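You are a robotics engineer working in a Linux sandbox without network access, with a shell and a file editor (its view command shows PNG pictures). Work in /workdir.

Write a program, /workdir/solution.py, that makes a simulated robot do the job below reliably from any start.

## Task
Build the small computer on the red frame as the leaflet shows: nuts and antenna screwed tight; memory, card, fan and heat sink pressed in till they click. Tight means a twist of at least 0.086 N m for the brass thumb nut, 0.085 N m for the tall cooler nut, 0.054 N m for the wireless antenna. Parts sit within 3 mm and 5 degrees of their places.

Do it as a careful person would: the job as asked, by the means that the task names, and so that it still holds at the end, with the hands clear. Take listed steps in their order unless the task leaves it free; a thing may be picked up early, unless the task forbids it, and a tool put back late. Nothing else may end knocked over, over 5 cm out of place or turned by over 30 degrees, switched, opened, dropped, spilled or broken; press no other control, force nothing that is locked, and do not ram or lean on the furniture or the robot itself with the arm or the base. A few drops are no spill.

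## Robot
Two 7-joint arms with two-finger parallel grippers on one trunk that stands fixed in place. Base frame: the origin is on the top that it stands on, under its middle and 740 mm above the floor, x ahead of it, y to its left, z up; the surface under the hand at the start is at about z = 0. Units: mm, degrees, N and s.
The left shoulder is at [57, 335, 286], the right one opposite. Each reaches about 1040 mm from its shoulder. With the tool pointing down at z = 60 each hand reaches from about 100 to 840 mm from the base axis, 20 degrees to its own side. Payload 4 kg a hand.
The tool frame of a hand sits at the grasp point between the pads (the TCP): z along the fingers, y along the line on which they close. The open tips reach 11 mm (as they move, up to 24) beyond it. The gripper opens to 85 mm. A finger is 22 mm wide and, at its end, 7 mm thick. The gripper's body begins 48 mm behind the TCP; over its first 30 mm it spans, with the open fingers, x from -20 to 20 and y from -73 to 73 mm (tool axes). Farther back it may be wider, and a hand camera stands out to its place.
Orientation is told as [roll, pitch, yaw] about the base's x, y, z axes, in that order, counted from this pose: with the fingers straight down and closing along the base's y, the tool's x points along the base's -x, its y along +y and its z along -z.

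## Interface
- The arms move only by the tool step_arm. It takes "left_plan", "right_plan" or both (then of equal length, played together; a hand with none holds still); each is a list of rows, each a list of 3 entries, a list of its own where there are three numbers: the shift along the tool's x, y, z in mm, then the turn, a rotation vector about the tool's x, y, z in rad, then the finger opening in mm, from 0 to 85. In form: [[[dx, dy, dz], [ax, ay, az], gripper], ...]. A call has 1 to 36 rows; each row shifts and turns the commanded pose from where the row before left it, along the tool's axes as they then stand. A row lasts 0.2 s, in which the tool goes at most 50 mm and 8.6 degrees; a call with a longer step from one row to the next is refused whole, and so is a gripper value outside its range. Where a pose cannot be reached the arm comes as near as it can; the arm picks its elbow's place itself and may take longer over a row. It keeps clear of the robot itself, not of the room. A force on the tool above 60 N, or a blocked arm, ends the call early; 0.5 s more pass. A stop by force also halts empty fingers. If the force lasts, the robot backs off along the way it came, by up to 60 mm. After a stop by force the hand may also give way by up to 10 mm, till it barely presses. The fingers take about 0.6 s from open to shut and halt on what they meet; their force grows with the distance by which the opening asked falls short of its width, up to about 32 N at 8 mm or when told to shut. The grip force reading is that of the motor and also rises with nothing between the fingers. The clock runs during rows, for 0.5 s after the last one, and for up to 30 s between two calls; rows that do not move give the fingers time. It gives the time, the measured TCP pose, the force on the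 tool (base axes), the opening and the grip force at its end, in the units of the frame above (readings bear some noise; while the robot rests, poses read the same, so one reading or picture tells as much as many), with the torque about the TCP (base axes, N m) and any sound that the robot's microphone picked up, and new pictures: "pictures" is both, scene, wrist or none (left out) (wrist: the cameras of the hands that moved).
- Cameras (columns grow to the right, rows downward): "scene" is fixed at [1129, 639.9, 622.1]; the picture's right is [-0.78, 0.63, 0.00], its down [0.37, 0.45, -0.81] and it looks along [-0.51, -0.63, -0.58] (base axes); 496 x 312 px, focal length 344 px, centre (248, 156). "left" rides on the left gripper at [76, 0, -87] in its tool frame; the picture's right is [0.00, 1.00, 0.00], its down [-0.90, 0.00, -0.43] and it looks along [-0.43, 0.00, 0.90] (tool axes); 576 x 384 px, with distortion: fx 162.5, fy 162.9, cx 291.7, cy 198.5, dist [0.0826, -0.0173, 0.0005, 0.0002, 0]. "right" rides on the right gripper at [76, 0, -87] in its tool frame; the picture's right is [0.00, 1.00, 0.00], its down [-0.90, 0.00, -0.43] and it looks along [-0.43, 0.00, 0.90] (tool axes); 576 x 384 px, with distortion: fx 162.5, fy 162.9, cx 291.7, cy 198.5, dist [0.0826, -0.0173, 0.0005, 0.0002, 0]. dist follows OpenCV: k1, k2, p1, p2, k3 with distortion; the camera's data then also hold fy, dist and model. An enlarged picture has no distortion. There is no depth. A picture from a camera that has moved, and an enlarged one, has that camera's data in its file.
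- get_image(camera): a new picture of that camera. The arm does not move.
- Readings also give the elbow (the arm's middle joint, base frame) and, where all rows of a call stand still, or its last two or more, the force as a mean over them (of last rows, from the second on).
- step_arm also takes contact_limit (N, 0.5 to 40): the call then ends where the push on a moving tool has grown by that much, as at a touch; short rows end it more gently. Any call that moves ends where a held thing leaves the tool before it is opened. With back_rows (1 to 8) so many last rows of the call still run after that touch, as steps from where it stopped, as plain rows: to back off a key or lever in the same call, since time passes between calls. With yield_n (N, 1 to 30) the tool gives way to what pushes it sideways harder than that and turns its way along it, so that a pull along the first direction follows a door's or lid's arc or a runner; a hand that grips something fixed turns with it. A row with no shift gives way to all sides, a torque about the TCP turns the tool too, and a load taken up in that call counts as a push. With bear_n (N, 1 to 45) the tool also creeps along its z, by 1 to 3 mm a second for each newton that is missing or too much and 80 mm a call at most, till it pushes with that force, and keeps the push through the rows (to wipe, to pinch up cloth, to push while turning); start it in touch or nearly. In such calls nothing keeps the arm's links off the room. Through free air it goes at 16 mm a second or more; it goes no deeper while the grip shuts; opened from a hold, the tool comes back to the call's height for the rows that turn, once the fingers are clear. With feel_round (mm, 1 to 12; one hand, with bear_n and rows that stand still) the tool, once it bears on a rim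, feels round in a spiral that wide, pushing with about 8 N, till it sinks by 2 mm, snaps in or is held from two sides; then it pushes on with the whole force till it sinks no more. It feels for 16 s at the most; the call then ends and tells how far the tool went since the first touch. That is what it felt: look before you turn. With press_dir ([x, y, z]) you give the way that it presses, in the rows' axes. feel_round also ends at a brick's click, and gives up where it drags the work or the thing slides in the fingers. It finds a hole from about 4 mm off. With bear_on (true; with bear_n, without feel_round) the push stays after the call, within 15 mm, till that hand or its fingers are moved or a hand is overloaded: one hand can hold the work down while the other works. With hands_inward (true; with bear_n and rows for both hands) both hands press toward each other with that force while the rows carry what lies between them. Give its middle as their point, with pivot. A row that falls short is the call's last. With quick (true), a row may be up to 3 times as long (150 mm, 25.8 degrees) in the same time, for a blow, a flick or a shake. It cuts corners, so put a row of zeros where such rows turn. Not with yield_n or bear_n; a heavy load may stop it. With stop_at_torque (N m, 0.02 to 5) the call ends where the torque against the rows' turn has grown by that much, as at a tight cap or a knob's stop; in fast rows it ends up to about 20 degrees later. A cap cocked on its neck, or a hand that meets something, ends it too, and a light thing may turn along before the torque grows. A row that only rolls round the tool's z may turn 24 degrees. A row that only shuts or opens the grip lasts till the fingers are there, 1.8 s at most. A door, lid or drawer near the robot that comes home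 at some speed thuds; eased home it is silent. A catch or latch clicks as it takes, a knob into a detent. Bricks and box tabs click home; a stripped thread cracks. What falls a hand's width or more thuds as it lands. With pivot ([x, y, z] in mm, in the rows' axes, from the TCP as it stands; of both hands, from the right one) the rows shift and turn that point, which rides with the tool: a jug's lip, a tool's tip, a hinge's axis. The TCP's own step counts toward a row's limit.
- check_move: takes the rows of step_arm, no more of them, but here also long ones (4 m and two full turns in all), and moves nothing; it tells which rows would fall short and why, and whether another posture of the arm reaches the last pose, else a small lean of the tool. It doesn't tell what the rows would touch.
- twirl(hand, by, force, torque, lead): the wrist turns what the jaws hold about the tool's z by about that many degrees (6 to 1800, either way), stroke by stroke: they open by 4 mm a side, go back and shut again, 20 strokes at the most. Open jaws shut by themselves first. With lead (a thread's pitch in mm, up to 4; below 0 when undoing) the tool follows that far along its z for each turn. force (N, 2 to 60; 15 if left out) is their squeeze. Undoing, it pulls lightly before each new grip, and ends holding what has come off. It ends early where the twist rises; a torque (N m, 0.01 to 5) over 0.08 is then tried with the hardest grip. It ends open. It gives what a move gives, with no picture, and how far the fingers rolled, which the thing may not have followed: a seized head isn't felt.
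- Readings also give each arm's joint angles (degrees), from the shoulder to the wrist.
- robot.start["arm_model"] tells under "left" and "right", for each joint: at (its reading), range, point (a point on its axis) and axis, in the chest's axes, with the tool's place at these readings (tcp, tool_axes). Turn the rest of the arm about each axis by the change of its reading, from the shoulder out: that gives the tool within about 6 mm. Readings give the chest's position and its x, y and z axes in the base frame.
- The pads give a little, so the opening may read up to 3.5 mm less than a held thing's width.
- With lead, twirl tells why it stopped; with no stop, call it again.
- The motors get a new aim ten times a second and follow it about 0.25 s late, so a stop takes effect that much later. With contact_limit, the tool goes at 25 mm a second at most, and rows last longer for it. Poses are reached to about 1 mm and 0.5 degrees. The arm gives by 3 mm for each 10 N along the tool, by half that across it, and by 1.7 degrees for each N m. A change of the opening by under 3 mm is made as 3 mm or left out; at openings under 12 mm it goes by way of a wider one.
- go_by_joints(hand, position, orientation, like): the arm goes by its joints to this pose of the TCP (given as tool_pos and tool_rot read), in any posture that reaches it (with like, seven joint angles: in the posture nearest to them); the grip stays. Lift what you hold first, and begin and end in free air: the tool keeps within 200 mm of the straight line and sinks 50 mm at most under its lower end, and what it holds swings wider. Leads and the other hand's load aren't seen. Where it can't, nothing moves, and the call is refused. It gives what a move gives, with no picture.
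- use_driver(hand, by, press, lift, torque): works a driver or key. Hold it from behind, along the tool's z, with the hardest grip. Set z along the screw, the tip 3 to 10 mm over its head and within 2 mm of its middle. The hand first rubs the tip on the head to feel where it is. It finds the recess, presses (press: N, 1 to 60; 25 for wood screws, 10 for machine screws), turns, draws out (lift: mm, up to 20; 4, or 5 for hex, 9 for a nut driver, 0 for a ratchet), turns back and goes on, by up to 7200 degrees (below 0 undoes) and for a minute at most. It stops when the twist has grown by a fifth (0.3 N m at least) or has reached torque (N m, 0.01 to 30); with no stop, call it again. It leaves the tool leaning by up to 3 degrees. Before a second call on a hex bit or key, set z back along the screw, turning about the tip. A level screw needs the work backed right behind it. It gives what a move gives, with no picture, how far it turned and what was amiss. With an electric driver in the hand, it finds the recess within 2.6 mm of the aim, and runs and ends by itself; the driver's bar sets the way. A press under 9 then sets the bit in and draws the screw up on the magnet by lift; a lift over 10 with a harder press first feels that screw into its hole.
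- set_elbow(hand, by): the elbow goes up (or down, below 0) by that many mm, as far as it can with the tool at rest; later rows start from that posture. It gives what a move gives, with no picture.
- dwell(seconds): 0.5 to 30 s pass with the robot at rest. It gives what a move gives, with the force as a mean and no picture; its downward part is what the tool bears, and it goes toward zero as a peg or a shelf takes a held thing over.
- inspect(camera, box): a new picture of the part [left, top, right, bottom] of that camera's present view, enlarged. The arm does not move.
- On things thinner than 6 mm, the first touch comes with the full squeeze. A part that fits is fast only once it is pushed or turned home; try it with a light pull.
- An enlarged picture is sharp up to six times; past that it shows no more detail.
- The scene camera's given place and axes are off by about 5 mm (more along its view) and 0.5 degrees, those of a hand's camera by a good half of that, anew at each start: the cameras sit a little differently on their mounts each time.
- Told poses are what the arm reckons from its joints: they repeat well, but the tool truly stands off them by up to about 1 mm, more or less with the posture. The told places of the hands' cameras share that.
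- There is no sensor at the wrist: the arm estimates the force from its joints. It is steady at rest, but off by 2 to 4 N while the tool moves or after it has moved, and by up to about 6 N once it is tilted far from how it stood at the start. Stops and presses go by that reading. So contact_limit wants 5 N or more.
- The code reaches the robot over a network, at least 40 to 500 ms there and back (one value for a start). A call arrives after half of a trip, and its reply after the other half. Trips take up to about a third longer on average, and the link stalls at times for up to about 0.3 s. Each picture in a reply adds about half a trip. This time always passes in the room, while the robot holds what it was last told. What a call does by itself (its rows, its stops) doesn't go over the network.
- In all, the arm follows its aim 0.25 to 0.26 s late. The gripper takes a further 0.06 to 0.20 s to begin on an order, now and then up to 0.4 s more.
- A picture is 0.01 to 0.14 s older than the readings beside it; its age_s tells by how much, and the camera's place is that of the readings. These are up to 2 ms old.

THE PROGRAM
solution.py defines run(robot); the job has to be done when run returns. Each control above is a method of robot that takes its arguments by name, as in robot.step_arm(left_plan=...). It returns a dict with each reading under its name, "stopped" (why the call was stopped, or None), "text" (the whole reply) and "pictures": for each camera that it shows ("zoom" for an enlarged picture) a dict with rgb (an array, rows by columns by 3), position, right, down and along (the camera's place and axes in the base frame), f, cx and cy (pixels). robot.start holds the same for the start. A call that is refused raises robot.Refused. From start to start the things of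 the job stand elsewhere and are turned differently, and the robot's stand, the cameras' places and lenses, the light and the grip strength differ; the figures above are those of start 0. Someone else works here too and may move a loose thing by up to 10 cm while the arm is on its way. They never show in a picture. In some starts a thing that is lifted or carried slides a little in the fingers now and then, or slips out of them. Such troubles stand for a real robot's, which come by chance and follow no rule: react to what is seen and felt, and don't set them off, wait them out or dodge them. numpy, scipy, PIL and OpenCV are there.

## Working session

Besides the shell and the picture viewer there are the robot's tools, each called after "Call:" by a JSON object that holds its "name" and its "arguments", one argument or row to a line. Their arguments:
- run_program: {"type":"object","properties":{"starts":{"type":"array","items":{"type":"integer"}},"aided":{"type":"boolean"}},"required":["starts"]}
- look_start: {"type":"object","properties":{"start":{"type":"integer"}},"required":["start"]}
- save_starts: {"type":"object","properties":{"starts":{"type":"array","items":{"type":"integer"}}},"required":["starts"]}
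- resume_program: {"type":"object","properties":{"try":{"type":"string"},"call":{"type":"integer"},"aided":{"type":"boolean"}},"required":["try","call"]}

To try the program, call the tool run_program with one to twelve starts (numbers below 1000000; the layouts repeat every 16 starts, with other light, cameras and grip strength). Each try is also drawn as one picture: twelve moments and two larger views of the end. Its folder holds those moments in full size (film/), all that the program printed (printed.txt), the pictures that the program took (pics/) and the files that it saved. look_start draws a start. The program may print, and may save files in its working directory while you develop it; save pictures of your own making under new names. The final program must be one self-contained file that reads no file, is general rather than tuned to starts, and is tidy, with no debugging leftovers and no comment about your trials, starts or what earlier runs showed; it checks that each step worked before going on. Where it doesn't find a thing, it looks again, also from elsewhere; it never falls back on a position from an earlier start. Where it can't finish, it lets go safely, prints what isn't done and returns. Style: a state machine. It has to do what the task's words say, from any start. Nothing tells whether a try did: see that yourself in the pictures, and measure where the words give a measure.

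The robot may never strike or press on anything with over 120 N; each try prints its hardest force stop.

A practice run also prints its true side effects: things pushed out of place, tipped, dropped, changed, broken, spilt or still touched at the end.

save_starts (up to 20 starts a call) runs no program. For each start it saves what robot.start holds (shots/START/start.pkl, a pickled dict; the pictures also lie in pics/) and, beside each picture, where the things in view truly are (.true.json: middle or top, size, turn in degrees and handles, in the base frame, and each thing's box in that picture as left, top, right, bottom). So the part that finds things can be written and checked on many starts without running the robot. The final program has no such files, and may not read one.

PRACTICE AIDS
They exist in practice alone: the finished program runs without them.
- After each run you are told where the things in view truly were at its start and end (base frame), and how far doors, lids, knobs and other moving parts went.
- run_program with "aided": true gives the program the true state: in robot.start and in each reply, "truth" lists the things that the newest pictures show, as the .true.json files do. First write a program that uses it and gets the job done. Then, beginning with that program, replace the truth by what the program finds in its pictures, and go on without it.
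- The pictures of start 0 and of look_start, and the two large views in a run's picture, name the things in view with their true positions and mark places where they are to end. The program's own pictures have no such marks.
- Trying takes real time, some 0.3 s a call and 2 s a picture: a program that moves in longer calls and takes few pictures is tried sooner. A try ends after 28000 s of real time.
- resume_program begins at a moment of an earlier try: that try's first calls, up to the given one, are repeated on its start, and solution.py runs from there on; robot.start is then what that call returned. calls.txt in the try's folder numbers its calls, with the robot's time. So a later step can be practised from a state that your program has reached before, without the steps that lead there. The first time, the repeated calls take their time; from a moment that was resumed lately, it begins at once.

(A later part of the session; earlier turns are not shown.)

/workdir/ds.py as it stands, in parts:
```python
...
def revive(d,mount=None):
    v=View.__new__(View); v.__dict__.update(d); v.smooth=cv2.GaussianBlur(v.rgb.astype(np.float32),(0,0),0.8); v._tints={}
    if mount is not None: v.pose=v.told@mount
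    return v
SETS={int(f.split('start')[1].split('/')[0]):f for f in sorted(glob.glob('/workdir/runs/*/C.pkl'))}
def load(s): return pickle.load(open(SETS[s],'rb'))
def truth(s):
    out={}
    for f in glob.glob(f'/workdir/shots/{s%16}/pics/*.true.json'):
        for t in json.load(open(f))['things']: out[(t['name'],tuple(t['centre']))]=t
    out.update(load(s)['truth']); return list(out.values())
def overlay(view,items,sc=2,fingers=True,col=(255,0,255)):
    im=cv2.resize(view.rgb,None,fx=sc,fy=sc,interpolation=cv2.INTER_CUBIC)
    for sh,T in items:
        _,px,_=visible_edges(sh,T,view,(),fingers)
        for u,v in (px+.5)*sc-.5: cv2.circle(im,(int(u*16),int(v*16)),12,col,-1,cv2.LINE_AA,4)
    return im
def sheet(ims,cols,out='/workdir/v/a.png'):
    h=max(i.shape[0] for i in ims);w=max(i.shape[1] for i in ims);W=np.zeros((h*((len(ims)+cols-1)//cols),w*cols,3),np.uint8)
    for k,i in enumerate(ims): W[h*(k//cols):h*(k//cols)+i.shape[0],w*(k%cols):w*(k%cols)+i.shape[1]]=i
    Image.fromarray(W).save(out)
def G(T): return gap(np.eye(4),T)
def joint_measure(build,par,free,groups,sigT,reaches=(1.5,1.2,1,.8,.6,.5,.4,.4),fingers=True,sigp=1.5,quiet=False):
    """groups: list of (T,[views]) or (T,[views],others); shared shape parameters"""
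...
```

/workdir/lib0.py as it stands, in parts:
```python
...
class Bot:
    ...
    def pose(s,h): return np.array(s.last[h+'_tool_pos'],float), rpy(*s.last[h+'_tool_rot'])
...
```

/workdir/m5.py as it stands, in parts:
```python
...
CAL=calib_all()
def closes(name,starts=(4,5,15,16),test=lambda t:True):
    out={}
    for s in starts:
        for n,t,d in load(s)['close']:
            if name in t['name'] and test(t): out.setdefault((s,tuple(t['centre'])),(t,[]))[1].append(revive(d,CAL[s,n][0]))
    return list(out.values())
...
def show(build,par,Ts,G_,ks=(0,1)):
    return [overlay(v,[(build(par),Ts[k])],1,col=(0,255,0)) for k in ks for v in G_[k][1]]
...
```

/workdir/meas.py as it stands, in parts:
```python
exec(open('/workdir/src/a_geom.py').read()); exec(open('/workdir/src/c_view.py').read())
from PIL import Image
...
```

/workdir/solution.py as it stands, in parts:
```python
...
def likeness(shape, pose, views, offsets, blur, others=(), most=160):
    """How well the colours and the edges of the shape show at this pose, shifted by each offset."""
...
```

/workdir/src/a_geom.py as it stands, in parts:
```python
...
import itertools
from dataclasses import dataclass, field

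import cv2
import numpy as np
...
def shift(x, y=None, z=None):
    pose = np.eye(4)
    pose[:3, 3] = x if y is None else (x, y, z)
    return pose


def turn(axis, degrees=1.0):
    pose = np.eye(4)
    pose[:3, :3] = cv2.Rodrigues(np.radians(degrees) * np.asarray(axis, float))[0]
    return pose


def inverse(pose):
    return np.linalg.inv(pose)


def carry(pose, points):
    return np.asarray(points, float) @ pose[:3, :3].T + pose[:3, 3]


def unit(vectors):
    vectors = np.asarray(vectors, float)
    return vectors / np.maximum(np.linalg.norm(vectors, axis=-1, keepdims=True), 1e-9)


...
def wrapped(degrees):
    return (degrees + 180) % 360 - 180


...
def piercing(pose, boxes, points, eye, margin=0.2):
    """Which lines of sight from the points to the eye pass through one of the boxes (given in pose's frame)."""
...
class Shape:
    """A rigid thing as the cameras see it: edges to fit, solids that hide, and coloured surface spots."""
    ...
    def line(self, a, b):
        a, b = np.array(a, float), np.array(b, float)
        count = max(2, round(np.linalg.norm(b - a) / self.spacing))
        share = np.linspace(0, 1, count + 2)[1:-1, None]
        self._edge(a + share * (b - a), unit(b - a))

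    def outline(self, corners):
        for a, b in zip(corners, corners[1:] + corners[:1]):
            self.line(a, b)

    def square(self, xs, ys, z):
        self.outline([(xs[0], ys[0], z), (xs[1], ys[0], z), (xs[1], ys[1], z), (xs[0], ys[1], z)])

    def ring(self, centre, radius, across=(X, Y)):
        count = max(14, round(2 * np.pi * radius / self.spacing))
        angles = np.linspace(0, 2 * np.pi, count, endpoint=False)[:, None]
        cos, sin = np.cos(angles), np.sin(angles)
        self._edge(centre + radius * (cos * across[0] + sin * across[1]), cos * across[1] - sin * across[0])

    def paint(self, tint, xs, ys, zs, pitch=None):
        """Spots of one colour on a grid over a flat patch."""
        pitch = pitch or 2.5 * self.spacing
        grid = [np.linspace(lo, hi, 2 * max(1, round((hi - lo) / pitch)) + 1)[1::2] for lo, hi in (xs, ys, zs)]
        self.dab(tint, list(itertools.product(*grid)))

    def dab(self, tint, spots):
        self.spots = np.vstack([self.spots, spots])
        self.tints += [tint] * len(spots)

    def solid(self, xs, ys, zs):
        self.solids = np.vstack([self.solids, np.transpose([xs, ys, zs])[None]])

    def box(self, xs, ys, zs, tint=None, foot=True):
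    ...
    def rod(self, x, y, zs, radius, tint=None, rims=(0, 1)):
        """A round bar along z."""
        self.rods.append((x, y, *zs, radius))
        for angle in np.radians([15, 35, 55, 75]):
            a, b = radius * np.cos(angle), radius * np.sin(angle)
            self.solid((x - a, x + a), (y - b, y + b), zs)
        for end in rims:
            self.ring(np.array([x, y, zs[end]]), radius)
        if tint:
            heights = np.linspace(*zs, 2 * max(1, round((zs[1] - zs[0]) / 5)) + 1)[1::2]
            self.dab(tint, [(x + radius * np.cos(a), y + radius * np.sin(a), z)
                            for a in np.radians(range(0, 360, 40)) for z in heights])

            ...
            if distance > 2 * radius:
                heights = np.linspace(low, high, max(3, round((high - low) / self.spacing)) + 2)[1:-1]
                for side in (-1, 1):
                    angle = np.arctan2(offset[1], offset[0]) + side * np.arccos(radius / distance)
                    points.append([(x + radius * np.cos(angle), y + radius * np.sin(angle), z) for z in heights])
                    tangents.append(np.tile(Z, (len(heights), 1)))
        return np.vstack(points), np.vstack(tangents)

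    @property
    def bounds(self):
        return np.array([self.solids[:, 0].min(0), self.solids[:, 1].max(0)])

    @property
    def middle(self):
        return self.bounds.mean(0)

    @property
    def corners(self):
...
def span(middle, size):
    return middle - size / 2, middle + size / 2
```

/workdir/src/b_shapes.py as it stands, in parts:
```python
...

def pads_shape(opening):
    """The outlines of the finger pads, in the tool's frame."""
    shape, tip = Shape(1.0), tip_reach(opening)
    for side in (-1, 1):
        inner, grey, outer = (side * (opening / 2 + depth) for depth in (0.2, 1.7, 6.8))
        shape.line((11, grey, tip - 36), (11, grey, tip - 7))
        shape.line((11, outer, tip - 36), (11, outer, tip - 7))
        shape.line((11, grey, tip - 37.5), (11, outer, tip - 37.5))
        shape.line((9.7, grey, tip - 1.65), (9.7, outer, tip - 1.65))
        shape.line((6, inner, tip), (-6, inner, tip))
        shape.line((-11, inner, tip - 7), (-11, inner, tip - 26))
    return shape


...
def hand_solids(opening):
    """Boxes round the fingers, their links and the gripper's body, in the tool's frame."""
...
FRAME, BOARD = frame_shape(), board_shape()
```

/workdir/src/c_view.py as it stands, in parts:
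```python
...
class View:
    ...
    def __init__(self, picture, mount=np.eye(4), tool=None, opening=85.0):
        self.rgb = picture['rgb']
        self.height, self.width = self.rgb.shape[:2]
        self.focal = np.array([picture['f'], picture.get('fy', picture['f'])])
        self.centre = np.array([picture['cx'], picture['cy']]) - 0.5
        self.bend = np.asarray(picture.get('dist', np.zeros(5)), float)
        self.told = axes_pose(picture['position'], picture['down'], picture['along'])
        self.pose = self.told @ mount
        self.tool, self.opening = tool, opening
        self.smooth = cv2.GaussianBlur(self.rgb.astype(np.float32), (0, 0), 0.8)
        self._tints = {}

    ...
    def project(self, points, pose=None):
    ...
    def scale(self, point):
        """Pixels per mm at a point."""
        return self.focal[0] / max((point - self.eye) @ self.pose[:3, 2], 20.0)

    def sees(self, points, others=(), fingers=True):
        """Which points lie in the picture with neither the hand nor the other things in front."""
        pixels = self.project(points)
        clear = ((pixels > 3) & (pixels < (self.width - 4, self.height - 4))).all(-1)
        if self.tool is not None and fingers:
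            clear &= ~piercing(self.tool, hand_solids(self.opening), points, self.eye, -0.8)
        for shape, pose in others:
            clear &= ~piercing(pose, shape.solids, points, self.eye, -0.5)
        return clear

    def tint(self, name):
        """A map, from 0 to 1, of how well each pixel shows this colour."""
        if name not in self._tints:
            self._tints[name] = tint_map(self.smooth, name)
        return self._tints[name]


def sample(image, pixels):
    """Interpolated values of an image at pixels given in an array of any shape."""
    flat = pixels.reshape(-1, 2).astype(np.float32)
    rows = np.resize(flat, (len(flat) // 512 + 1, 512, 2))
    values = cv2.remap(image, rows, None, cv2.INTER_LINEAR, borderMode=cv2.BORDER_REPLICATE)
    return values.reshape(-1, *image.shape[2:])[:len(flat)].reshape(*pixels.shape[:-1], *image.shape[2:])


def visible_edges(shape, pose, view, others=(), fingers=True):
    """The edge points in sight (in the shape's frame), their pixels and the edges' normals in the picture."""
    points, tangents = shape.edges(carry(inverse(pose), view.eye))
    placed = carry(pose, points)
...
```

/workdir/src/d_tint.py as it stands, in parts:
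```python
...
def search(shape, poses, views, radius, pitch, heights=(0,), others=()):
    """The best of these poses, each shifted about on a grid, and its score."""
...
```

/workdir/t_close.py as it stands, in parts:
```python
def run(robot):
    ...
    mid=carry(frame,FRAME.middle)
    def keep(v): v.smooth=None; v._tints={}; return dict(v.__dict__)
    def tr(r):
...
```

View /workdir/v/a.png

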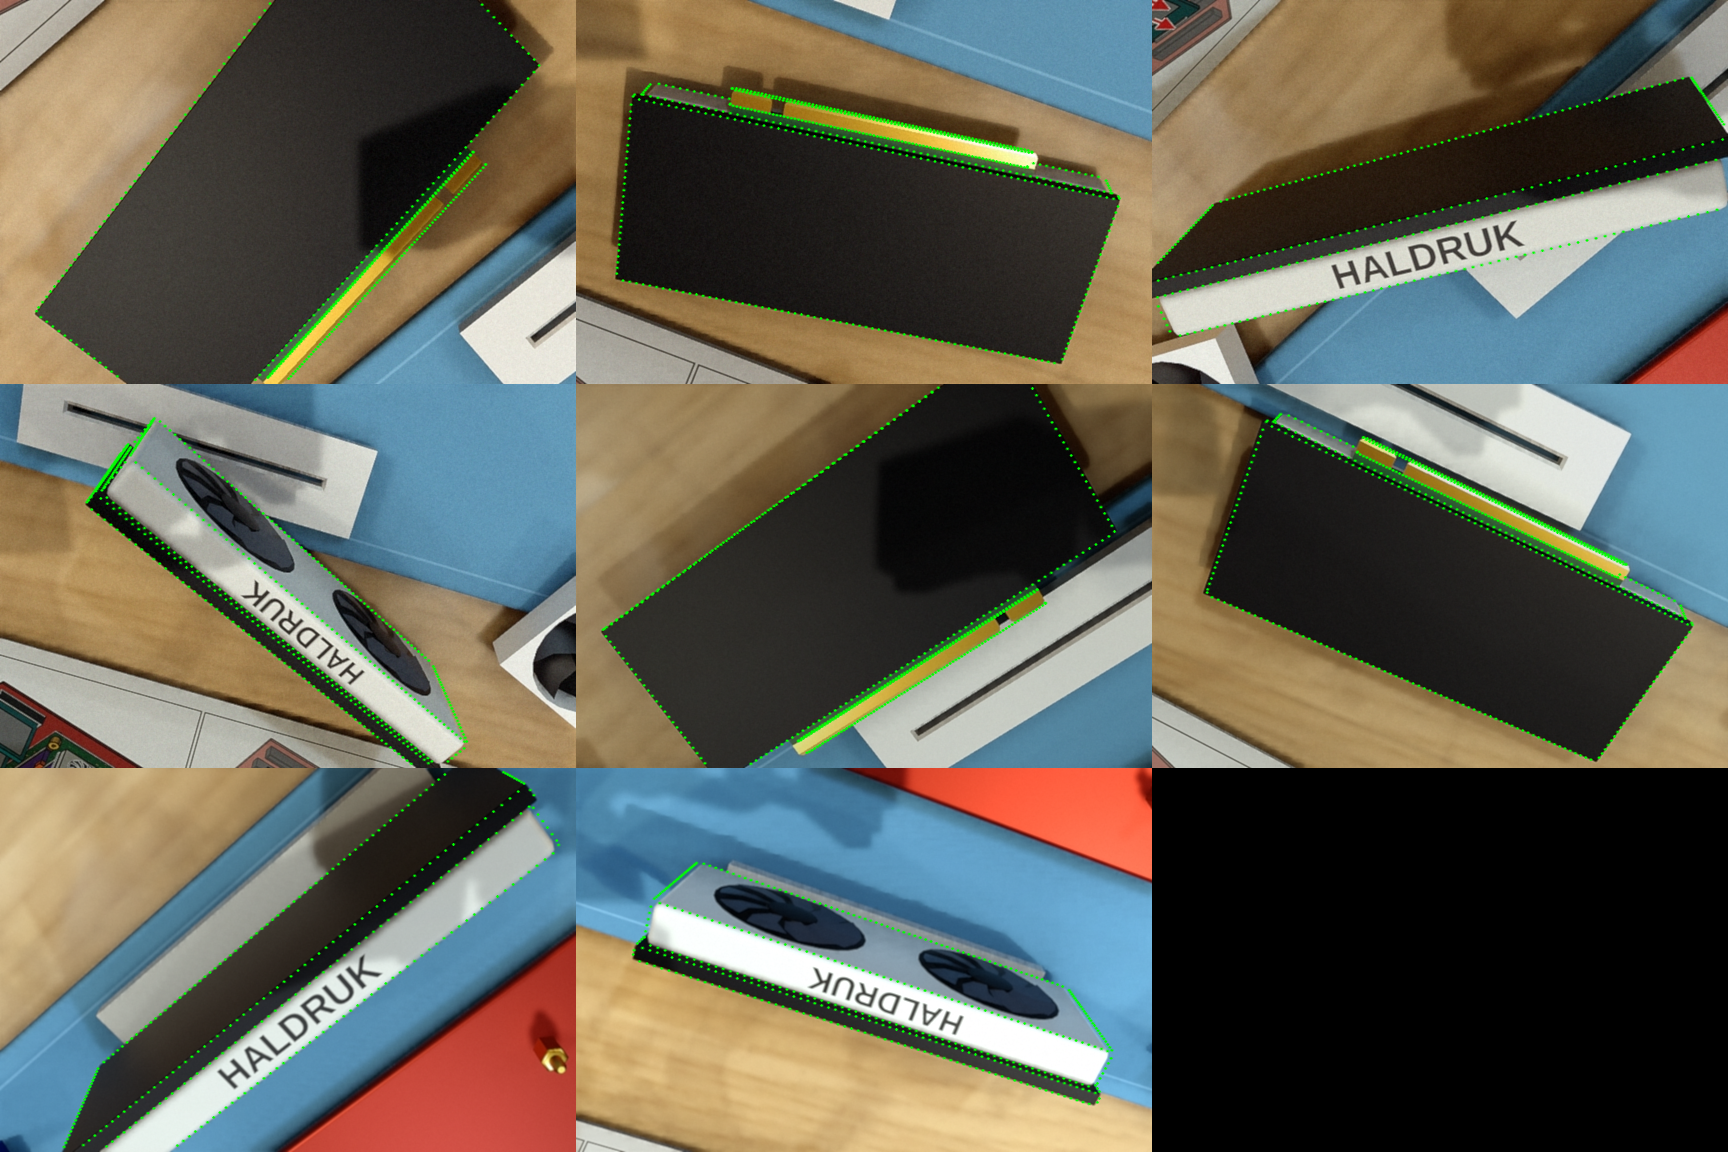

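```bash
cd /workdir && cat > m7.py <<'E'
from m5 import *
OFF={4:(-100,0),5:(0,0),15:(-100,0),16:(0,0),12:(-150,50),2:(-50,-50),3:(0,0),6:(-50,-50),14:(0,0),11:(0,0)}
def holder(p):
    s=Shape(2.0); s.box(span(0,p['w']),span(0,p['l']),(0,p['h'])); s.square(span(p['x'],p['sw']),span(p['y'],p['sl']),p['h']); return s
par=dict(w=30,l=110,h=6,x=0,y=0,sw=4,sl=86); sh=holder(par); G_=[]
for s in (4,5,15,12,2,3,6,14):
    C=load(s); e,f=CAL[s,'right']
    vs=[revive(d,e) for d in C['right']['cal']+C['right']['sv']]+[revive(d,e) for n,t,d in C.get('close',[]) if 'card' in t['name']]
    T=shift(535+OFF[s][0],-75+OFF[s][1],6); T,_=search(sh,[T],vs,8,1); G_.append((T,vs))
par,Ts=joint_measure(holder,par,list(par),G_,[2,2,.4,.1,.1,1],reaches=(4,3,2.5,2,1.5,1.2,1,.8,.6,.5,.4))
for s,T in zip((4,5,15,12,2,3,6,14),Ts): print(G(T)[:3]-(*OFF[s],0), G(inverse(CAL[s,'right'][1])@T)[[0,1,2,5]])
ims=[overlay(v,[(holder(par),Ts[k])],1,col=(0,255,0)) for k in (1,2) for v in G_[k][1][-1:]]
def dh(p):
    s=Shape(2.0); s.box(span(0,p['w']),span(0,p['l']),(0,p['h'])); return s
D=Shape(); D.solid(span(0,7),span(0,70),(0,100)); M=Shape(); M.solid(span(0,133),span(0,6.5),(4,38))
for name,par,o in(('drive',dict(w=14,l=77,h=12),D),('memory',dict(w=140,l=12,h=8),M)):
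    G_=[(shift(*t['centre'][:2],6),vs,[(o,shift(*t['centre'][:2],6))]) for t,vs in closes(name)]
    par,Ts=joint_measure(dh,par,list(par),G_,[1,1,.4,.1,.1,.5],reaches=(3,2.5,2,1.5,1.2,1,.8,.6,.5,.4))
    ims+=show(dh,par,Ts,G_,(0,))
sheet(ims,3)
E
python3 m7.py
```

```text
support 0.88 {'w': 30.52, 'l': 114.04, 'h': 7.25, 'x': 0.49, 'y': -0.2, 'sw': 2.7, 'sl': 86.17}
[528.85 -74.53   5.68] [-155.13   -9.71    5.68    0.12]
[528.71 -74.54   6.6 ] [-154.42  -10.43    6.35   -0.03]
[530.52 -74.93   6.06] [-154.77  -10.57    5.76    0.03]
[530.34 -74.56   6.08] [-154.76   -9.88    5.96   -0.07]
[531.09 -75.27   6.23] [-154.97  -10.32    5.38   -0.15]
[529.67 -74.94   6.6 ] [-154.58  -10.08    5.99    0.03]
[529.36 -73.85   6.  ] [-154.76  -10.05    5.71   -0.03]
[529.04 -76.96   6.31] [-154.86  -10.2     5.93   -0.03]
support 0.87 {'w': 14.26, 'l': 77.0, 'h': 13.9}
support 0.68 {'w': 142.64, 'l': 11.23, 'h': 11.77}
```

View /workdir/v/a.png

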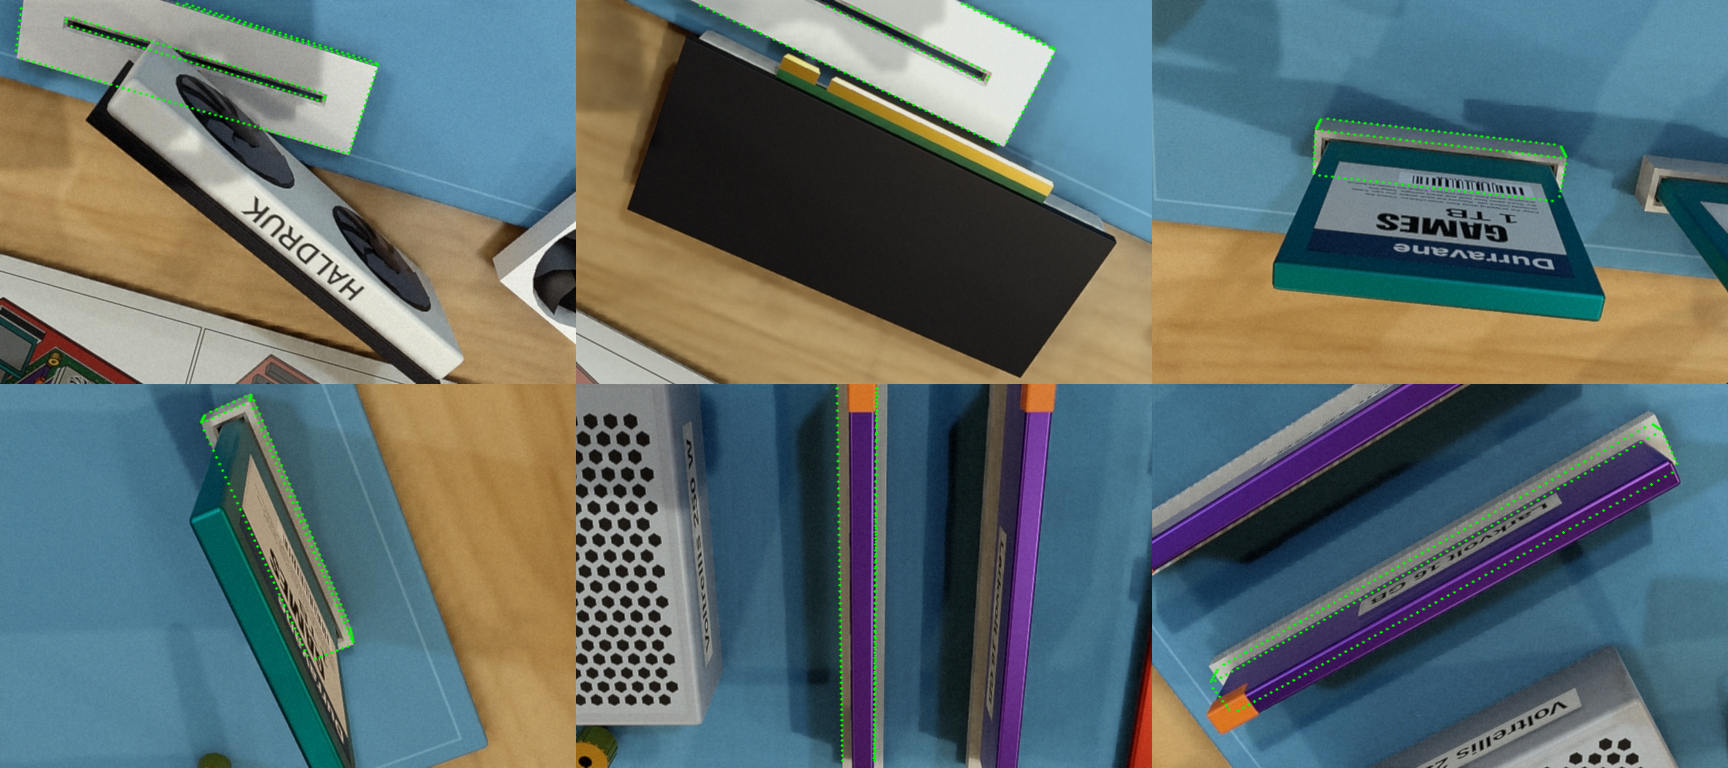

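```bash
cd /workdir && python3 - <<'E'
s=open('src/b_shapes.py').read()
a=s.index("def pads_shape")
s=s[:a]+'''def thumb_nut_shape():
    shape = Shape(1.0)
    shape.rod(0, 0, (0, 4), 4.5, rims=(0,))
    shape.rod(0, 0, (4, 16), 7.4, 'brass')
    for z, radius in ((0, 3.4), (16, 4.0), (16, 6.0)):
        shape.dab('brass', circle(radius, z, 8))
    for z in (0, 16):
        shape.ring(z * Z, 2.25)
        shape.dab('black', circle(0.7, z, 4))
    shape.dab('brass', circle(4.5, 2, 9))
    return shape


def tall_nut_shape():
    shape = Shape(1.0)
    shape.rod(0, 0, (0, 20.3), 5.5, rims=(0,))
    shape.rod(0, 0, (20.3, 35.6), 7.0, rims=(0,))
    shape.ring(36.5 * Z, 6.5)
    shape.solid((-4.5, 4.5), (-4.5, 4.5), (30, 36.5))
    for radius in (1.5, 3.2, 4.8):
        shape.dab('pale', circle(radius, 36.5, 8))
    return shape


def antenna_shape():
    shape = Shape(1.2)
    shape.rod(0, 0, (0, 9.3), 6.05, 'brass')
    shape.rod(0, 0, (9.3, 31.3), 6.05, 'black', rims=(1,))
    shape.rod(0, 0, (31.3, 54.5), 4.6, 'black', rims=(1,))
    shape.solid((-2, 2), (-2, 2), (54, 58))
    shape.dab('black', circle(1.5, 58, 6))
    return shape


def processor_shape():
    shape = Shape(1.2)
    for half, cut, low, high, edges in ((20.05, 6.3, 0, 1.4, (0.7,)), (17.6, 5.6, 1.4, 6, (6,))):
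        shape.solid((-half, half), (cut - half, half), (low, high))
        shape.solid((-half, half - cut), (-half, half), (low, high))
        for z in edges:
            reach = half + 0.01
            shape.outline([(-reach, -reach, z), (reach - cut, -reach, z), (reach, cut - reach, z), (reach, reach, z), (-reach, reach, z)])
    shape.paint('pale', (-16, 16), (-4, 16), (6, 6), 7)
    shape.paint('pale', (-16, 2), (-16, -4), (6, 6), 7)
    shape.dab('brass', [(12.3 + along + inward, -12.3 + along - inward, 6) for along in (-2, -1, 0, 1, 2) for inward in (0, -0.8)])
    for along in (-12, -6, 0, 6, 12):
        shape.dab('green', [(along, 19, 1.4), (along, -19, 1.4), (19, along, 1.4), (-19, along, 1.4)])
    return shape


def heat_sink_shape():
    shape = Shape(1.2)
    shape.box((-11, 11), (-11, 11), (0, 17), 'blue')
    return shape


def cooler_shape():
    shape = Shape(1.5)
    shape.box((-26.9, 26.9), (-27, 27), (0, 26), foot=False)
    shape.square(span(0, 50.2), span(0, 50.2), 26)
    shape.paint('copper', (-23, 23), (-23, 23), (26, 26), 6)
    for side in (-1, 1):
        xs = sorted((26.9 * side, 46.7 * side))
        shape.box(xs, (-8.8, 8.8), (0, 3.0), foot=False)
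        shape.ring(np.array([40 * side, 0, 3.0]), 2.8)
        shape.dab('pale', [(x * side, y, 3.0) for x in (32, 38, 44) for y in (-6, 6)])
        shape.paint('black', (-25, 25), (27 * side,) * 2, (6, 24), 9)
    return shape


def fan_shape():
    shape = Shape(1.5)
    shape.box((-25, 25), (-25, 25), (0, 15))
    shape.ring(15 * Z, 23.4)
    for radius in (5, 12, 17):
        shape.dab('black', circle(radius, 15, 12))
    for x, y in itertools.product((-1, 1), repeat=2):
        shape.dab('pale', [(a * x, b * y, 15) for a, b in ((22, 22), (19, 19), (22.5, 15), (15, 22.5), (22, 19), (19, 22))])
    return shape


def memory_shape():
    shape = Shape(2.0)
    shape.box((-66.5, 66.5), (-3.1, 3.1), (6, 37.2))
    shape.solid((-64, 64), (-0.7, 0.7), (0, 6))
    shape.line((54.4, -3, 37.2), (54.4, 3, 37.2))
    shape.paint('purple', (-65, 52), (0, 0), (37.2, 37.2), 3)
    shape.paint('orange', (56, 65), (-1, 1), (37.2, 37.2), 1.2)
    for y in (-3.1, 3.1):
        shape.paint('purple', (-65, -32), (y, y), (14, 34), 9)
        shape.paint('purple', (32, 52), (y, y), (14, 34), 9)
        shape.paint('orange', (57, 64), (y, y), (33, 36), 1.5)
    return shape


def card_shape():
    shape = Shape(2.0)
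    shape.box((-8, -4), (-67.8, 67.8), (7.3, 64), 'black')
    shape.box((-4, 8), (-66.5, 66.5), (8, 60.7))
    shape.paint('pale', (0, 6), (-64, 64), (60.7, 60.7), 3)
    for y in (-33, 33):
        shape.ring(np.array([8, y, 34.5]), 21.5, (Y, Z))
        shape.paint('black', (8, 8), span(y, 26), span(34.5, 26), 7)
    for y in (-61, 0, 61):
        shape.paint('pale', (8, 8), span(y, 6), (12, 56), 5)
    shape.solid((-5.8, -4.2), (-41.5, 41.5), (0, 7.3))
    shape.outline([(-5.81, -41.5, 7), (-5.81, -41.5, 0), (-5.81, 41.5, 0), (-5.81, 41.5, 7)])
    for x in (-5.8, -4.2):
        shape.paint('brass', (x, x), (-26, 40), (1, 3), 1.5)
    return shape


def drive_shape():
    shape = Shape(2.5)
    shape.box((-3.3, 3.3), (-34.7, 34.7), (0, 99.8))
    shape.paint('teal', (-1.5, 1.5), (-33, 33), (99.8, 99.8), 2)
    for side in (-1, 1):
        shape.paint('teal', (0, 0), (34.7 * side,) * 2, (20, 98), 4)
        shape.paint('teal', (3.3 * side,) * 2, (-33, 33), (4, 26), 8)
        shape.paint('pale', (3.3 * side,) * 2, (-26, 26), (40, 56), 8)
    return shape


def supply_shape():
    shape = Shape(2.0)
    shape.box((-49.6, 49.6), (-26.6, 26.6), (0, 39.6))
    for side in (-1, 1):
        shape.paint('pale', (-48, 48), span(23.5 * side, 2), (39.6, 39.6), 4)
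        shape.paint('pale', span(46 * side, 2), (-22, 22), (39.6, 39.6), 4)
    shape.paint('grille', (-38, 38), (-17, 17), (39.6, 39.6), 8)
    return shape


'''+s[a:]
open('src/b_shapes.py','w').write(s)
s=open('src/a_geom.py').read()
s+='''

def circle(radius, z, count):
    return [(radius * np.cos(angle), radius * np.sin(angle), z) for angle in np.arange(count) * 2 * np.pi / count]
'''
s=s.replace("""            self.dab(tint, [(x + radius * np.cos(a), y + radius * np.sin(a), z)
                            for a in np.radians(range(0, 360, 40)) for z in heights])""","""            for z in heights:
                self.dab(tint, np.add(circle(radius, z, 9), (x, y, 0)))""")
open('src/a_geom.py','w').write(s)
E
cat > m8.py <<'E'
from m5 import *
SH={'thumb':thumb_nut_shape(),'tall':tall_nut_shape(),'antenna':antenna_shape(),'processor':processor_shape(),'sink':heat_sink_shape(),'cooler block':cooler_shape(),'fan':fan_shape(),'memory':memory_shape(),'card':card_shape(),'drive':drive_shape(),'power':supply_shape(),'mother':BOARD}
if __name__=='__main__':
  st={}
  for s in SETS:
    C=load(s); vs=[revive(d,CAL[s,n][0]) for n in('left','right') for d in C[n]['sv']+[c[2] for c in C.get('close',[]) if c[0]==n]]
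    for v in vs: v.hsv=cv2.cvtColor(v.smooth/255,cv2.COLOR_RGB2HSV)
    items=[]
    for t in truth(s):
        for k,sh in SH.items():
            if k in t['name'] and t['tilt']<2: items.append((k,sh,shift(*t['centre'][:2],t['foot_top_z'][0])@turn(Z,t['yaw']-90)))
    items.append(('frame',FRAME,CAL[s,'left'][1]))
    w=Shape(); w.paint('wood',(-230,-190),(200,450),(0,0),10); items.append(('wood',w,CAL[s,'left'][1]))
    for k,sh,T in items:
        for v in vs:
            P=carry(T,sh.spots); keep=v.sees(P,[(a,b) for _,a,b in items if b is not T and len(a.solids)])&~piercing(T,sh.solids,P,v.eye)
            px=np.round(v.project(P[keep])).astype(int)
            for tn,p,q in zip(np.array(sh.tints)[keep],px,sh.spots[keep]): st.setdefault((k+('_side' if k=='thumb' and q[2]<15.9 else ''),tn),[]).append(v.hsv[p[1],p[0]])
  for k,a in sorted(st.items(),key=lambda i:i[0][1]):
    a=np.array(a); m=np.degrees(np.angle(np.exp(1j*np.radians(a[:,0])).mean())); a[:,0]=m+wrapped(a[:,0]-m)
    print(k[1],k[0],len(a),'H',np.percentile(a[:,0],[5,20,50,80,95]).round(),'S',np.percentile(a[:,1],[5,20,50,80,95]),'V',np.percentile(a[:,2],[5,20,50,80,95]))
E
python3 m8.py
```

```text
black mother 1417 H [-229. -176. -147. -131.  -97.] S [0.05 0.09 0.14 0.23 0.36] V [0.07 0.11 0.21 0.31 0.51]
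black cooler block 369 H [-158. -155.    9.   25.   51.] S [0.08 0.17 0.3  0.39 0.47] V [0.12 0.18 0.22 0.39 0.52]
black thumb 232 H [13. 20. 32. 41. 81.] S [0.44 0.82 0.93 0.97 0.99] V [0.02 0.04 0.16 0.34 0.52]
black fan 862 H [-154. -142.  -17.   26.   38.] S [0.04 0.08 0.15 0.27 0.57] V [0.03 0.08 0.14 0.23 0.37]
black card 1413 H [-155. -145.   19.   32.   52.] S [0.05 0.14 0.31 0.48 0.63] V [0.08 0.12 0.18 0.27 0.51]
black antenna 1975 H [-167. -159. -155. -147.   -4.] S [0.12 0.31 0.45 0.56 0.66] V [0.06 0.09 0.17 0.34 0.53]
black frame 2592 H [-148.  -42.    1.    5.   10.] S [0.09 0.19 0.46 0.68 0.85] V [0.05 0.1  0.16 0.26 0.46]
blue sink 5221 H [-157. -150. -142. -131.    5.] S [0.23 0.55 0.8  0.94 0.99] V [0.13 0.22 0.38 0.57 0.73]
brass processor 427 H [38. 39. 40. 41. 44.] S [0.42 0.68 0.77 0.85 0.88] V [0.67 0.75 0.85 0.95 0.99]
brass thumb_side 659 H [ 28.  32.  43.  86. 163.] S [0.19 0.33 0.64 0.84 0.94] V [0.21 0.28 0.43 0.58 0.7 ]
brass thumb 907 H [32. 37. 40. 42. 55.] S [0.3  0.71 0.83 0.87 0.89] V [0.36 0.53 0.62 0.72 0.99]
brass antenna 387 H [-273. -208. -163. -158. -155.] S [0.25 0.32 0.41 0.47 0.59] V [0.18 0.26 0.37 0.47 0.59]
copper cooler block 2441 H [ 7. 21. 29. 40. 51.] S [0.12 0.26 0.52 0.74 0.97] V [0.22 0.41 0.59 0.7  0.79]
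green mother 5472 H [101. 131. 141. 166. 197.] S [0.05 0.21 0.47 0.85 0.97] V [0.17 0.26 0.4  0.63 0.94]
green processor 569 H [ 60. 127. 144. 179. 200.] S [0.12 0.3  0.48 0.68 0.76] V [0.11 0.16 0.22 0.33 0.52]
grille power 1611 H [ 13.  32. 172. 209. 311.] S [0.01 0.02 0.03 0.06 0.16] V [0.16 0.34 0.55 0.66 0.76]
mat frame 4072 H [-160. -159. -157. -155. -152.] S [0.39 0.43 0.47 0.52 0.6 ] V [0.46 0.55 0.63 0.72 0.83]
orange memory 1892 H [11. 22. 25. 27. 28.] S [0.32 0.59 0.73 0.8  0.83] V [0.57 0.7  0.81 0.94 1.  ]
pale power 2859 H [-330. -206. -161. -107.    4.] S [0.01 0.01 0.02 0.04 0.07] V [0.57 0.61 0.68 0.76 0.85]
pale processor 850 H [-92.  29.  38. 164. 211.] S [0.01 0.04 0.14 0.18 0.21] V [0.37 0.53 0.61 0.71 0.82]
pale cooler block 420 H [ 21.  43. 172. 207. 244.] S [0.   0.01 0.03 0.06 0.11] V [0.66 0.82 0.93 0.99 1.  ]
pale drive 835 H [-328. -160. -155. -150. -147.] S [0.09 0.12 0.16 0.19 0.24] V [0.43 0.51 0.59 0.69 0.77]
pale tall 2062 H [ 18.  24.  31.  47. 200.] S [0.01 0.06 0.13 0.2  0.26] V [0.36 0.43 0.55 0.69 0.94]
pale fan 586 H [ -5.  45. 107. 199. 257.] S [0.   0.   0.02 0.04 0.07] V [0.71 0.89 0.98 1.   1.  ]
pale card 1314 H [ 23.  39.  83. 204. 212.] S [0.   0.03 0.06 0.15 0.21] V [0.48 0.61 0.82 0.99 1.  ]
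purple memory 3754 H [-113.  -98.  -89.  -82.  -78.] S [0.19 0.56 0.67 0.73 0.77] V [0.28 0.36 0.46 0.59 0.73]
red frame 10446 H [ 4.  5.  7.  9. 10.] S [0.63 0.75 0.83 0.9  0.93] V [0.37 0.51 0.68 0.88 1.  ]
teal drive 6850 H [130. 175. 178. 189. 194.] S [0.06 0.59 0.96 1.   1.  ] V [0.19 0.26 0.37 0.45 0.56]
white mother 3817 H [ 25.  41.  69. 160. 200.] S [0.01 0.03 0.05 0.08 0.15] V [0.43 0.66 0.82 0.92 0.98]
wood wood 3280 H [32. 33. 35. 36. 38.] S [0.45 0.49 0.53 0.59 0.64] V [0.51 0.62 0.7  0.79 0.88]
```

```bash
cd /workdir
python3 - <<'E'
s=open('src/b_shapes.py').read().replace("'white'","'pale'")
open('src/b_shapes.py','w').write(s)
s=open('src/a_geom.py').read()
s=s.replace("from dataclasses import dataclass, field\n","from dataclasses import dataclass, field\nfrom functools import cached_property, lru_cache\n")
s=s.replace("""    @property
    def bounds""","""    @cached_property
    def bounds""").replace("""    @property
    def middle(self)""","""    @cached_property
    def middle(self)""").replace("""    @property
    def corners""","""    @cached_property
    def radius(self):
        return np.linalg.norm(self.bounds[1] - self.bounds[0]) / 2

    @cached_property
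    def corners""")
open('src/a_geom.py','w').write(s)
s=open('src/c_view.py').read()
a=s.index("    def tint(self, name)"); b=s.index("def sample(")
s=s[:a]+'''    def tint(self, name):
        """A map, from 0 to 1, of how well each pixel shows this colour."""
        if name not in self.maps:
            self.maps[name] = tint_map(self.smooth, name)
        return self.maps[name]

    def soft_maps(self, tints, blur):
        """The maps of these colours, one under the other, and the map of the edges, all blurred by that many pixels."""
        blur = 0.7 * 1.5 ** max(round(np.log(blur / 0.7) / np.log(1.5)), 0)
        if 'edges' not in self.maps:
            self.maps['edges'] = edge_map(self.smooth)
        if (tints, blur) not in self.maps:
            self.maps[tints, blur] = (np.vstack([cv2.GaussianBlur(self.tint(name), (0, 0), 0.6 * blur) for name in tints]),
                                      cv2.GaussianBlur(self.maps['edges'], (0, 0), blur) * np.float32(2.5 * blur))
        return self.maps[tints, blur]


'''+s[b:]
s=s.replace("self._tints = {}","self.maps = {}")
s=s.replace("""    rows = np.resize(flat, (len(flat) // 512 + 1, 512, 2))""","""    rows = np.concatenate([flat, np.zeros((512 - len(flat) % 512, 2), np.float32)]).reshape(-1, 512, 2)""")
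open('src/c_view.py','w').write(s)
E
sed -i 's/v._tints={}/v.maps={}/' ds.py t_close.py t_collect.py
cat > src/d_tint.py <<'E'


# --------------------------------------------------------------------------
# Searching pictures for a shape, by its colours and its edges.
# --------------------------------------------------------------------------

# Each colour: its hue and the width round it, the ramp of its saturation and that of its brightness.
TINTS = {
    'red': (5, 9, (0.5, 0.62), (0.1, 0.2)),
    'mat': (202, 10, (0.2, 0.33), (0.15, 0.25)),
    'wood': (34, 6, (0.25, 0.38), (0.15, 0.25)),
    'green': (138, 32, (0.15, 0.35), (0.04, 0.1)),
    'brass': (44, 7, (0.62, 0.76), (0.15, 0.3)),
    'orange': (22, 6, (0.5, 0.68), (0.35, 0.5)),
    'copper': (24, 22, (0.02, 0.15), (0.05, 0.15)),
    'purple': (270, 20, (0.25, 0.45), (0.08, 0.16)),
    'teal': (180, 12, (0.6, 0.8), (0.08, 0.15)),
    'blue': (222, 12, (0.58, 0.75), (0.04, 0.1)),
    'pale': (0, 180, (0.33, 0.2), (0.25, 0.4)),
    'grille': (0, 180, (0.3, 0.15), (0.0, 0.05)),
    'black': (0, 180, (-1, 0), (0.38, 0.2)),
}


def ramp(values, start, end):
    return np.clip((values - start) / (end - start), 0, 1)


def tint_map(rgb, name):
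    hue, saturation, value = cv2.split(cv2.cvtColor(rgb / 255, cv2.COLOR_RGB2HSV))
    middle, width, saturations, values = TINTS[name]
    tint = ramp(np.abs(wrapped(hue - middle)), width + 6, width) * ramp(saturation, *saturations) * ramp(value, *values)
    if name == 'brass':
        glare = ramp(np.abs(hue - 55), 18, 12) * ramp(value, 0.9, 0.97) * ramp(saturation, 0.06, 0.14)
        tint = np.maximum(tint, glare)
    return tint.astype(np.float32)


def edge_map(rgb):
    """Thin edges as vectors: their length tells how clear an edge is, their angle is twice that of its normal."""
    across, down = (cv2.Sobel(rgb, cv2.CV_32F, *order) / 8 for order in ((1, 0), (0, 1)))
    doubled = np.dstack([(across ** 2 - down ** 2).sum(2), 2 * (across * down).sum(2)])
    size = np.linalg.norm(doubled, axis=2) ** 0.5
    angle = np.arctan2(doubled[..., 1], doubled[..., 0]) / 2
    pixels, normals = np.dstack(np.indices(size.shape)[::-1]), np.dstack([np.cos(angle), np.sin(angle)])
    crest = (size >= sample(size, pixels + normals)) & (size >= sample(size, pixels - normals))
    clear = crest * np.tanh((size / (4 + 0.04 * rgb.mean(2))) ** 2)
    return (unit(doubled) * clear[..., None]).astype(np.float32)


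SIGHTS = unit([(np.cos(2.4 * k) * np.sqrt(1 - z * z), np.sin(2.4 * k) * np.sqrt(1 - z * z), z)
               for k, z in enumerate(np.linspace(-1, 1, 260))])


@lru_cache(None)
def aspects(shape, count=60):
    """For each line of sight: a sample of the spots in view, their colours, and of the edge points with their directions."""
    tints = tuple(sorted(set(shape.tints)))
    colours = np.array([tints.index(name) for name in shape.tints])
    rows = []
    for sight in SIGHTS:
        eye = shape.middle + (200 + shape.radius) * sight
        shown = np.flatnonzero(~piercing(np.eye(4), shape.solids, shape.spots, eye))
        shown = shown[np.argsort(colours[shown], kind='stable')] if len(shown) else np.arange(len(colours))
        # A small patch of its own colour tells more than its size alone would say.
        weight = np.cumsum(np.bincount(colours[shown])[colours[shown]] ** -0.5)
        spots = shown[np.searchsorted(weight, (np.arange(count) + 0.5) / count * weight[-1])]
        points, tangents = shape.edges(eye)
        shown = np.flatnonzero(~piercing(np.eye(4), shape.solids, points, eye))
        shown = shown[np.linspace(0, len(shown) - 1, count).astype(int)]
        rows.append((shape.spots[spots], colours[spots], points[shown], tangents[shown]))
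    return tints, *(np.array(column) for column in zip(*rows))


def nearness(view, others):
    """A map of how far from the camera the hand or one of the other things is, where one shows."""
    depth = np.full((view.height, view.width), 1e4, np.float32)
    boxes = [(pose, box) for shape, pose in others for box in shape.solids]
    boxes += [(view.tool, box) for box in (hand_solids(view.opening)[2:] if view.tool is not None else ())]
    corners = [carry(pose, list(itertools.product(*box.T))) for pose, box in boxes]
    for points in sorted(corners, key=lambda points: -np.linalg.norm(points.mean(0) - view.eye)):
        if ((points - view.eye) @ view.pose[:3, 2]).min() > 5:
            cv2.fillConvexPoly(depth, cv2.convexHull(view.project(points).round().astype(np.int32)),
                               float(np.linalg.norm(points.mean(0) - view.eye)))
    return depth


class Likeness:
    """Scores many poses of a shape at once, from 0 to 1, by how well its colours and edges show in the views."""

    def __init__(self, shape, views, others=(), behind=1e3):
        self.shape, self.views = shape, views
        self.depths = [nearness(view, others) for view in views]
        self.behind = behind

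    def __call__(self, poses, blur, stride=1):
        if len(poses) > 4000:
            return np.concatenate([self(part, blur, stride) for part in np.array_split(poses, len(poses) // 3000 + 1)])
        tints, spots, colours, points, tangents = aspects(self.shape)
        sums, counts = np.zeros((2, len(poses))), np.zeros((2, len(poses)))
        middles = poses[:, :3, :3] @ self.shape.middle + poses[:, :3, 3]
        for view, depth in zip(self.views, self.depths):
            inside = np.flatnonzero(view.frames(middles, -self.shape.radius * view.scale(middles.mean(0)) / 2))
            if not len(inside):
                continue
            axes, origins = poses[inside, :3, :3].transpose(0, 2, 1), poses[inside, None, :3, 3]
            sights = np.einsum('nij,nj->ni', axes, view.eye - middles[inside])
            rows = (sights @ SIGHTS.T).argmax(1)
            far = np.linalg.norm(sights, axis=1)[:, None] + self.behind
            tint_maps, edges = view.soft_maps(tints, blur * view.scale(middles[inside].mean(0)))

            pixels = view.project(spots[rows, ::stride] @ axes + origins)
            shown = view.holds(pixels) & (sample(depth, pixels) > far)
            pixels[..., 1] += view.height * colours[rows, ::stride]
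            sums[0, inside] += (sample(tint_maps, pixels) * shown).sum(1)
            counts[0, inside] += shown.sum(1)

            placed = points[rows, ::stride] @ axes + origins
            pixels = view.project(placed)
            shown = view.holds(pixels) & (sample(depth, pixels) > far)
            u, v = np.moveaxis(unit(view.project(placed + tangents[rows, ::stride] @ axes) - pixels), -1, 0)
            found = sample(edges, pixels)
            sums[1, inside] += (np.clip(found[..., 0] * (v * v - u * u) - found[..., 1] * 2 * u * v, 0, 1) * shown).sum(1)
            counts[1, inside] += shown.sum(1)
        doubt = 12 / stride
        return np.sqrt(((sums + 0.1 * doubt) / (counts + doubt)).prod(0))


def jolted(poses, steps, middle):
    """Each pose turned about the thing's middle and shifted by its step."""
    out = poses.copy()
    out[:, :3, :3] = Rotation.from_rotvec(steps[:, 3:], degrees=True).as_matrix() @ poses[:, :3, :3]
    out[:, :3, 3] += steps[:, :3] + (poses[:, :3, :3] - out[:, :3, :3]) @ middle
    return out


def climb(likeness, poses, sigma, blurs, cost=None, tries=120):
    """Improves each pose by trying ever smaller jolts; returns the poses and their scores, the best first."""
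    chance, shape = np.random.default_rng(0), likeness.shape
    for blur in blurs:
        steps = chance.normal(size=(len(poses), tries, 6)) * sigma * blur / blurs[0]
        steps *= chance.uniform(0.2, 1, (len(poses), tries, 1)) * (chance.random(steps.shape) < 0.7)
        steps[:, 0] = 0
        trials = jolted(np.repeat(poses, tries, 0), steps.reshape(-1, 6), shape.middle)
        scores = (likeness(trials, blur) - (cost(trials) if cost else 0)).reshape(len(poses), tries)
        poses, scores = trials[scores.argmax(1) + tries * np.arange(len(poses))], scores.max(1)
    order = np.argsort(-scores)
    return poses[order], scores[order]


def distinct(poses, scores, shape, most, distance, angle=25):
    """The best poses that are unlike each other."""
    order = np.argsort(-scores)[:3000]
    middles, axes, kept = (poses[:, :3, :3] @ shape.middle + poses[:, :3, 3])[order], poses[order, :3, :3], []
    free = np.ones(len(order), bool)
    while free.any() and len(kept) < most:
        first = free.argmax()
        kept.append(order[first])
        free &= ((np.linalg.norm(middles - middles[first], axis=1) > distance)
                 | ((axes * axes[first]).sum((1, 2)) < 1 + 2 * np.cos(np.radians(angle))))
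    return poses[kept]
E
python3 - <<'E'
s=open('/workdir/src/c_view.py').read()
s=s.replace('''    def sees(self, points, others=(), fingers=True):
        """Which points lie in the picture with neither the hand nor the other things in front."""
        pixels = self.project(points)
        clear = ((pixels > 3) & (pixels < (self.width - 4, self.height - 4))).all(-1)
''','''    def holds(self, pixels, border=3):
        u, v = pixels[..., 0], pixels[..., 1]
        return (u > border) & (v > border) & (u < self.width - 1 - border) & (v < self.height - 1 - border)

    def frames(self, points, border=3):
        return self.holds(self.project(points), border)

    def sees(self, points, others=(), fingers=True):
        """Which points lie in the picture with neither the hand nor the other things in front."""
        clear = self.frames(points)
''')
open('/workdir/src/c_view.py','w').write(s)
E
```

```text
(no output)
```

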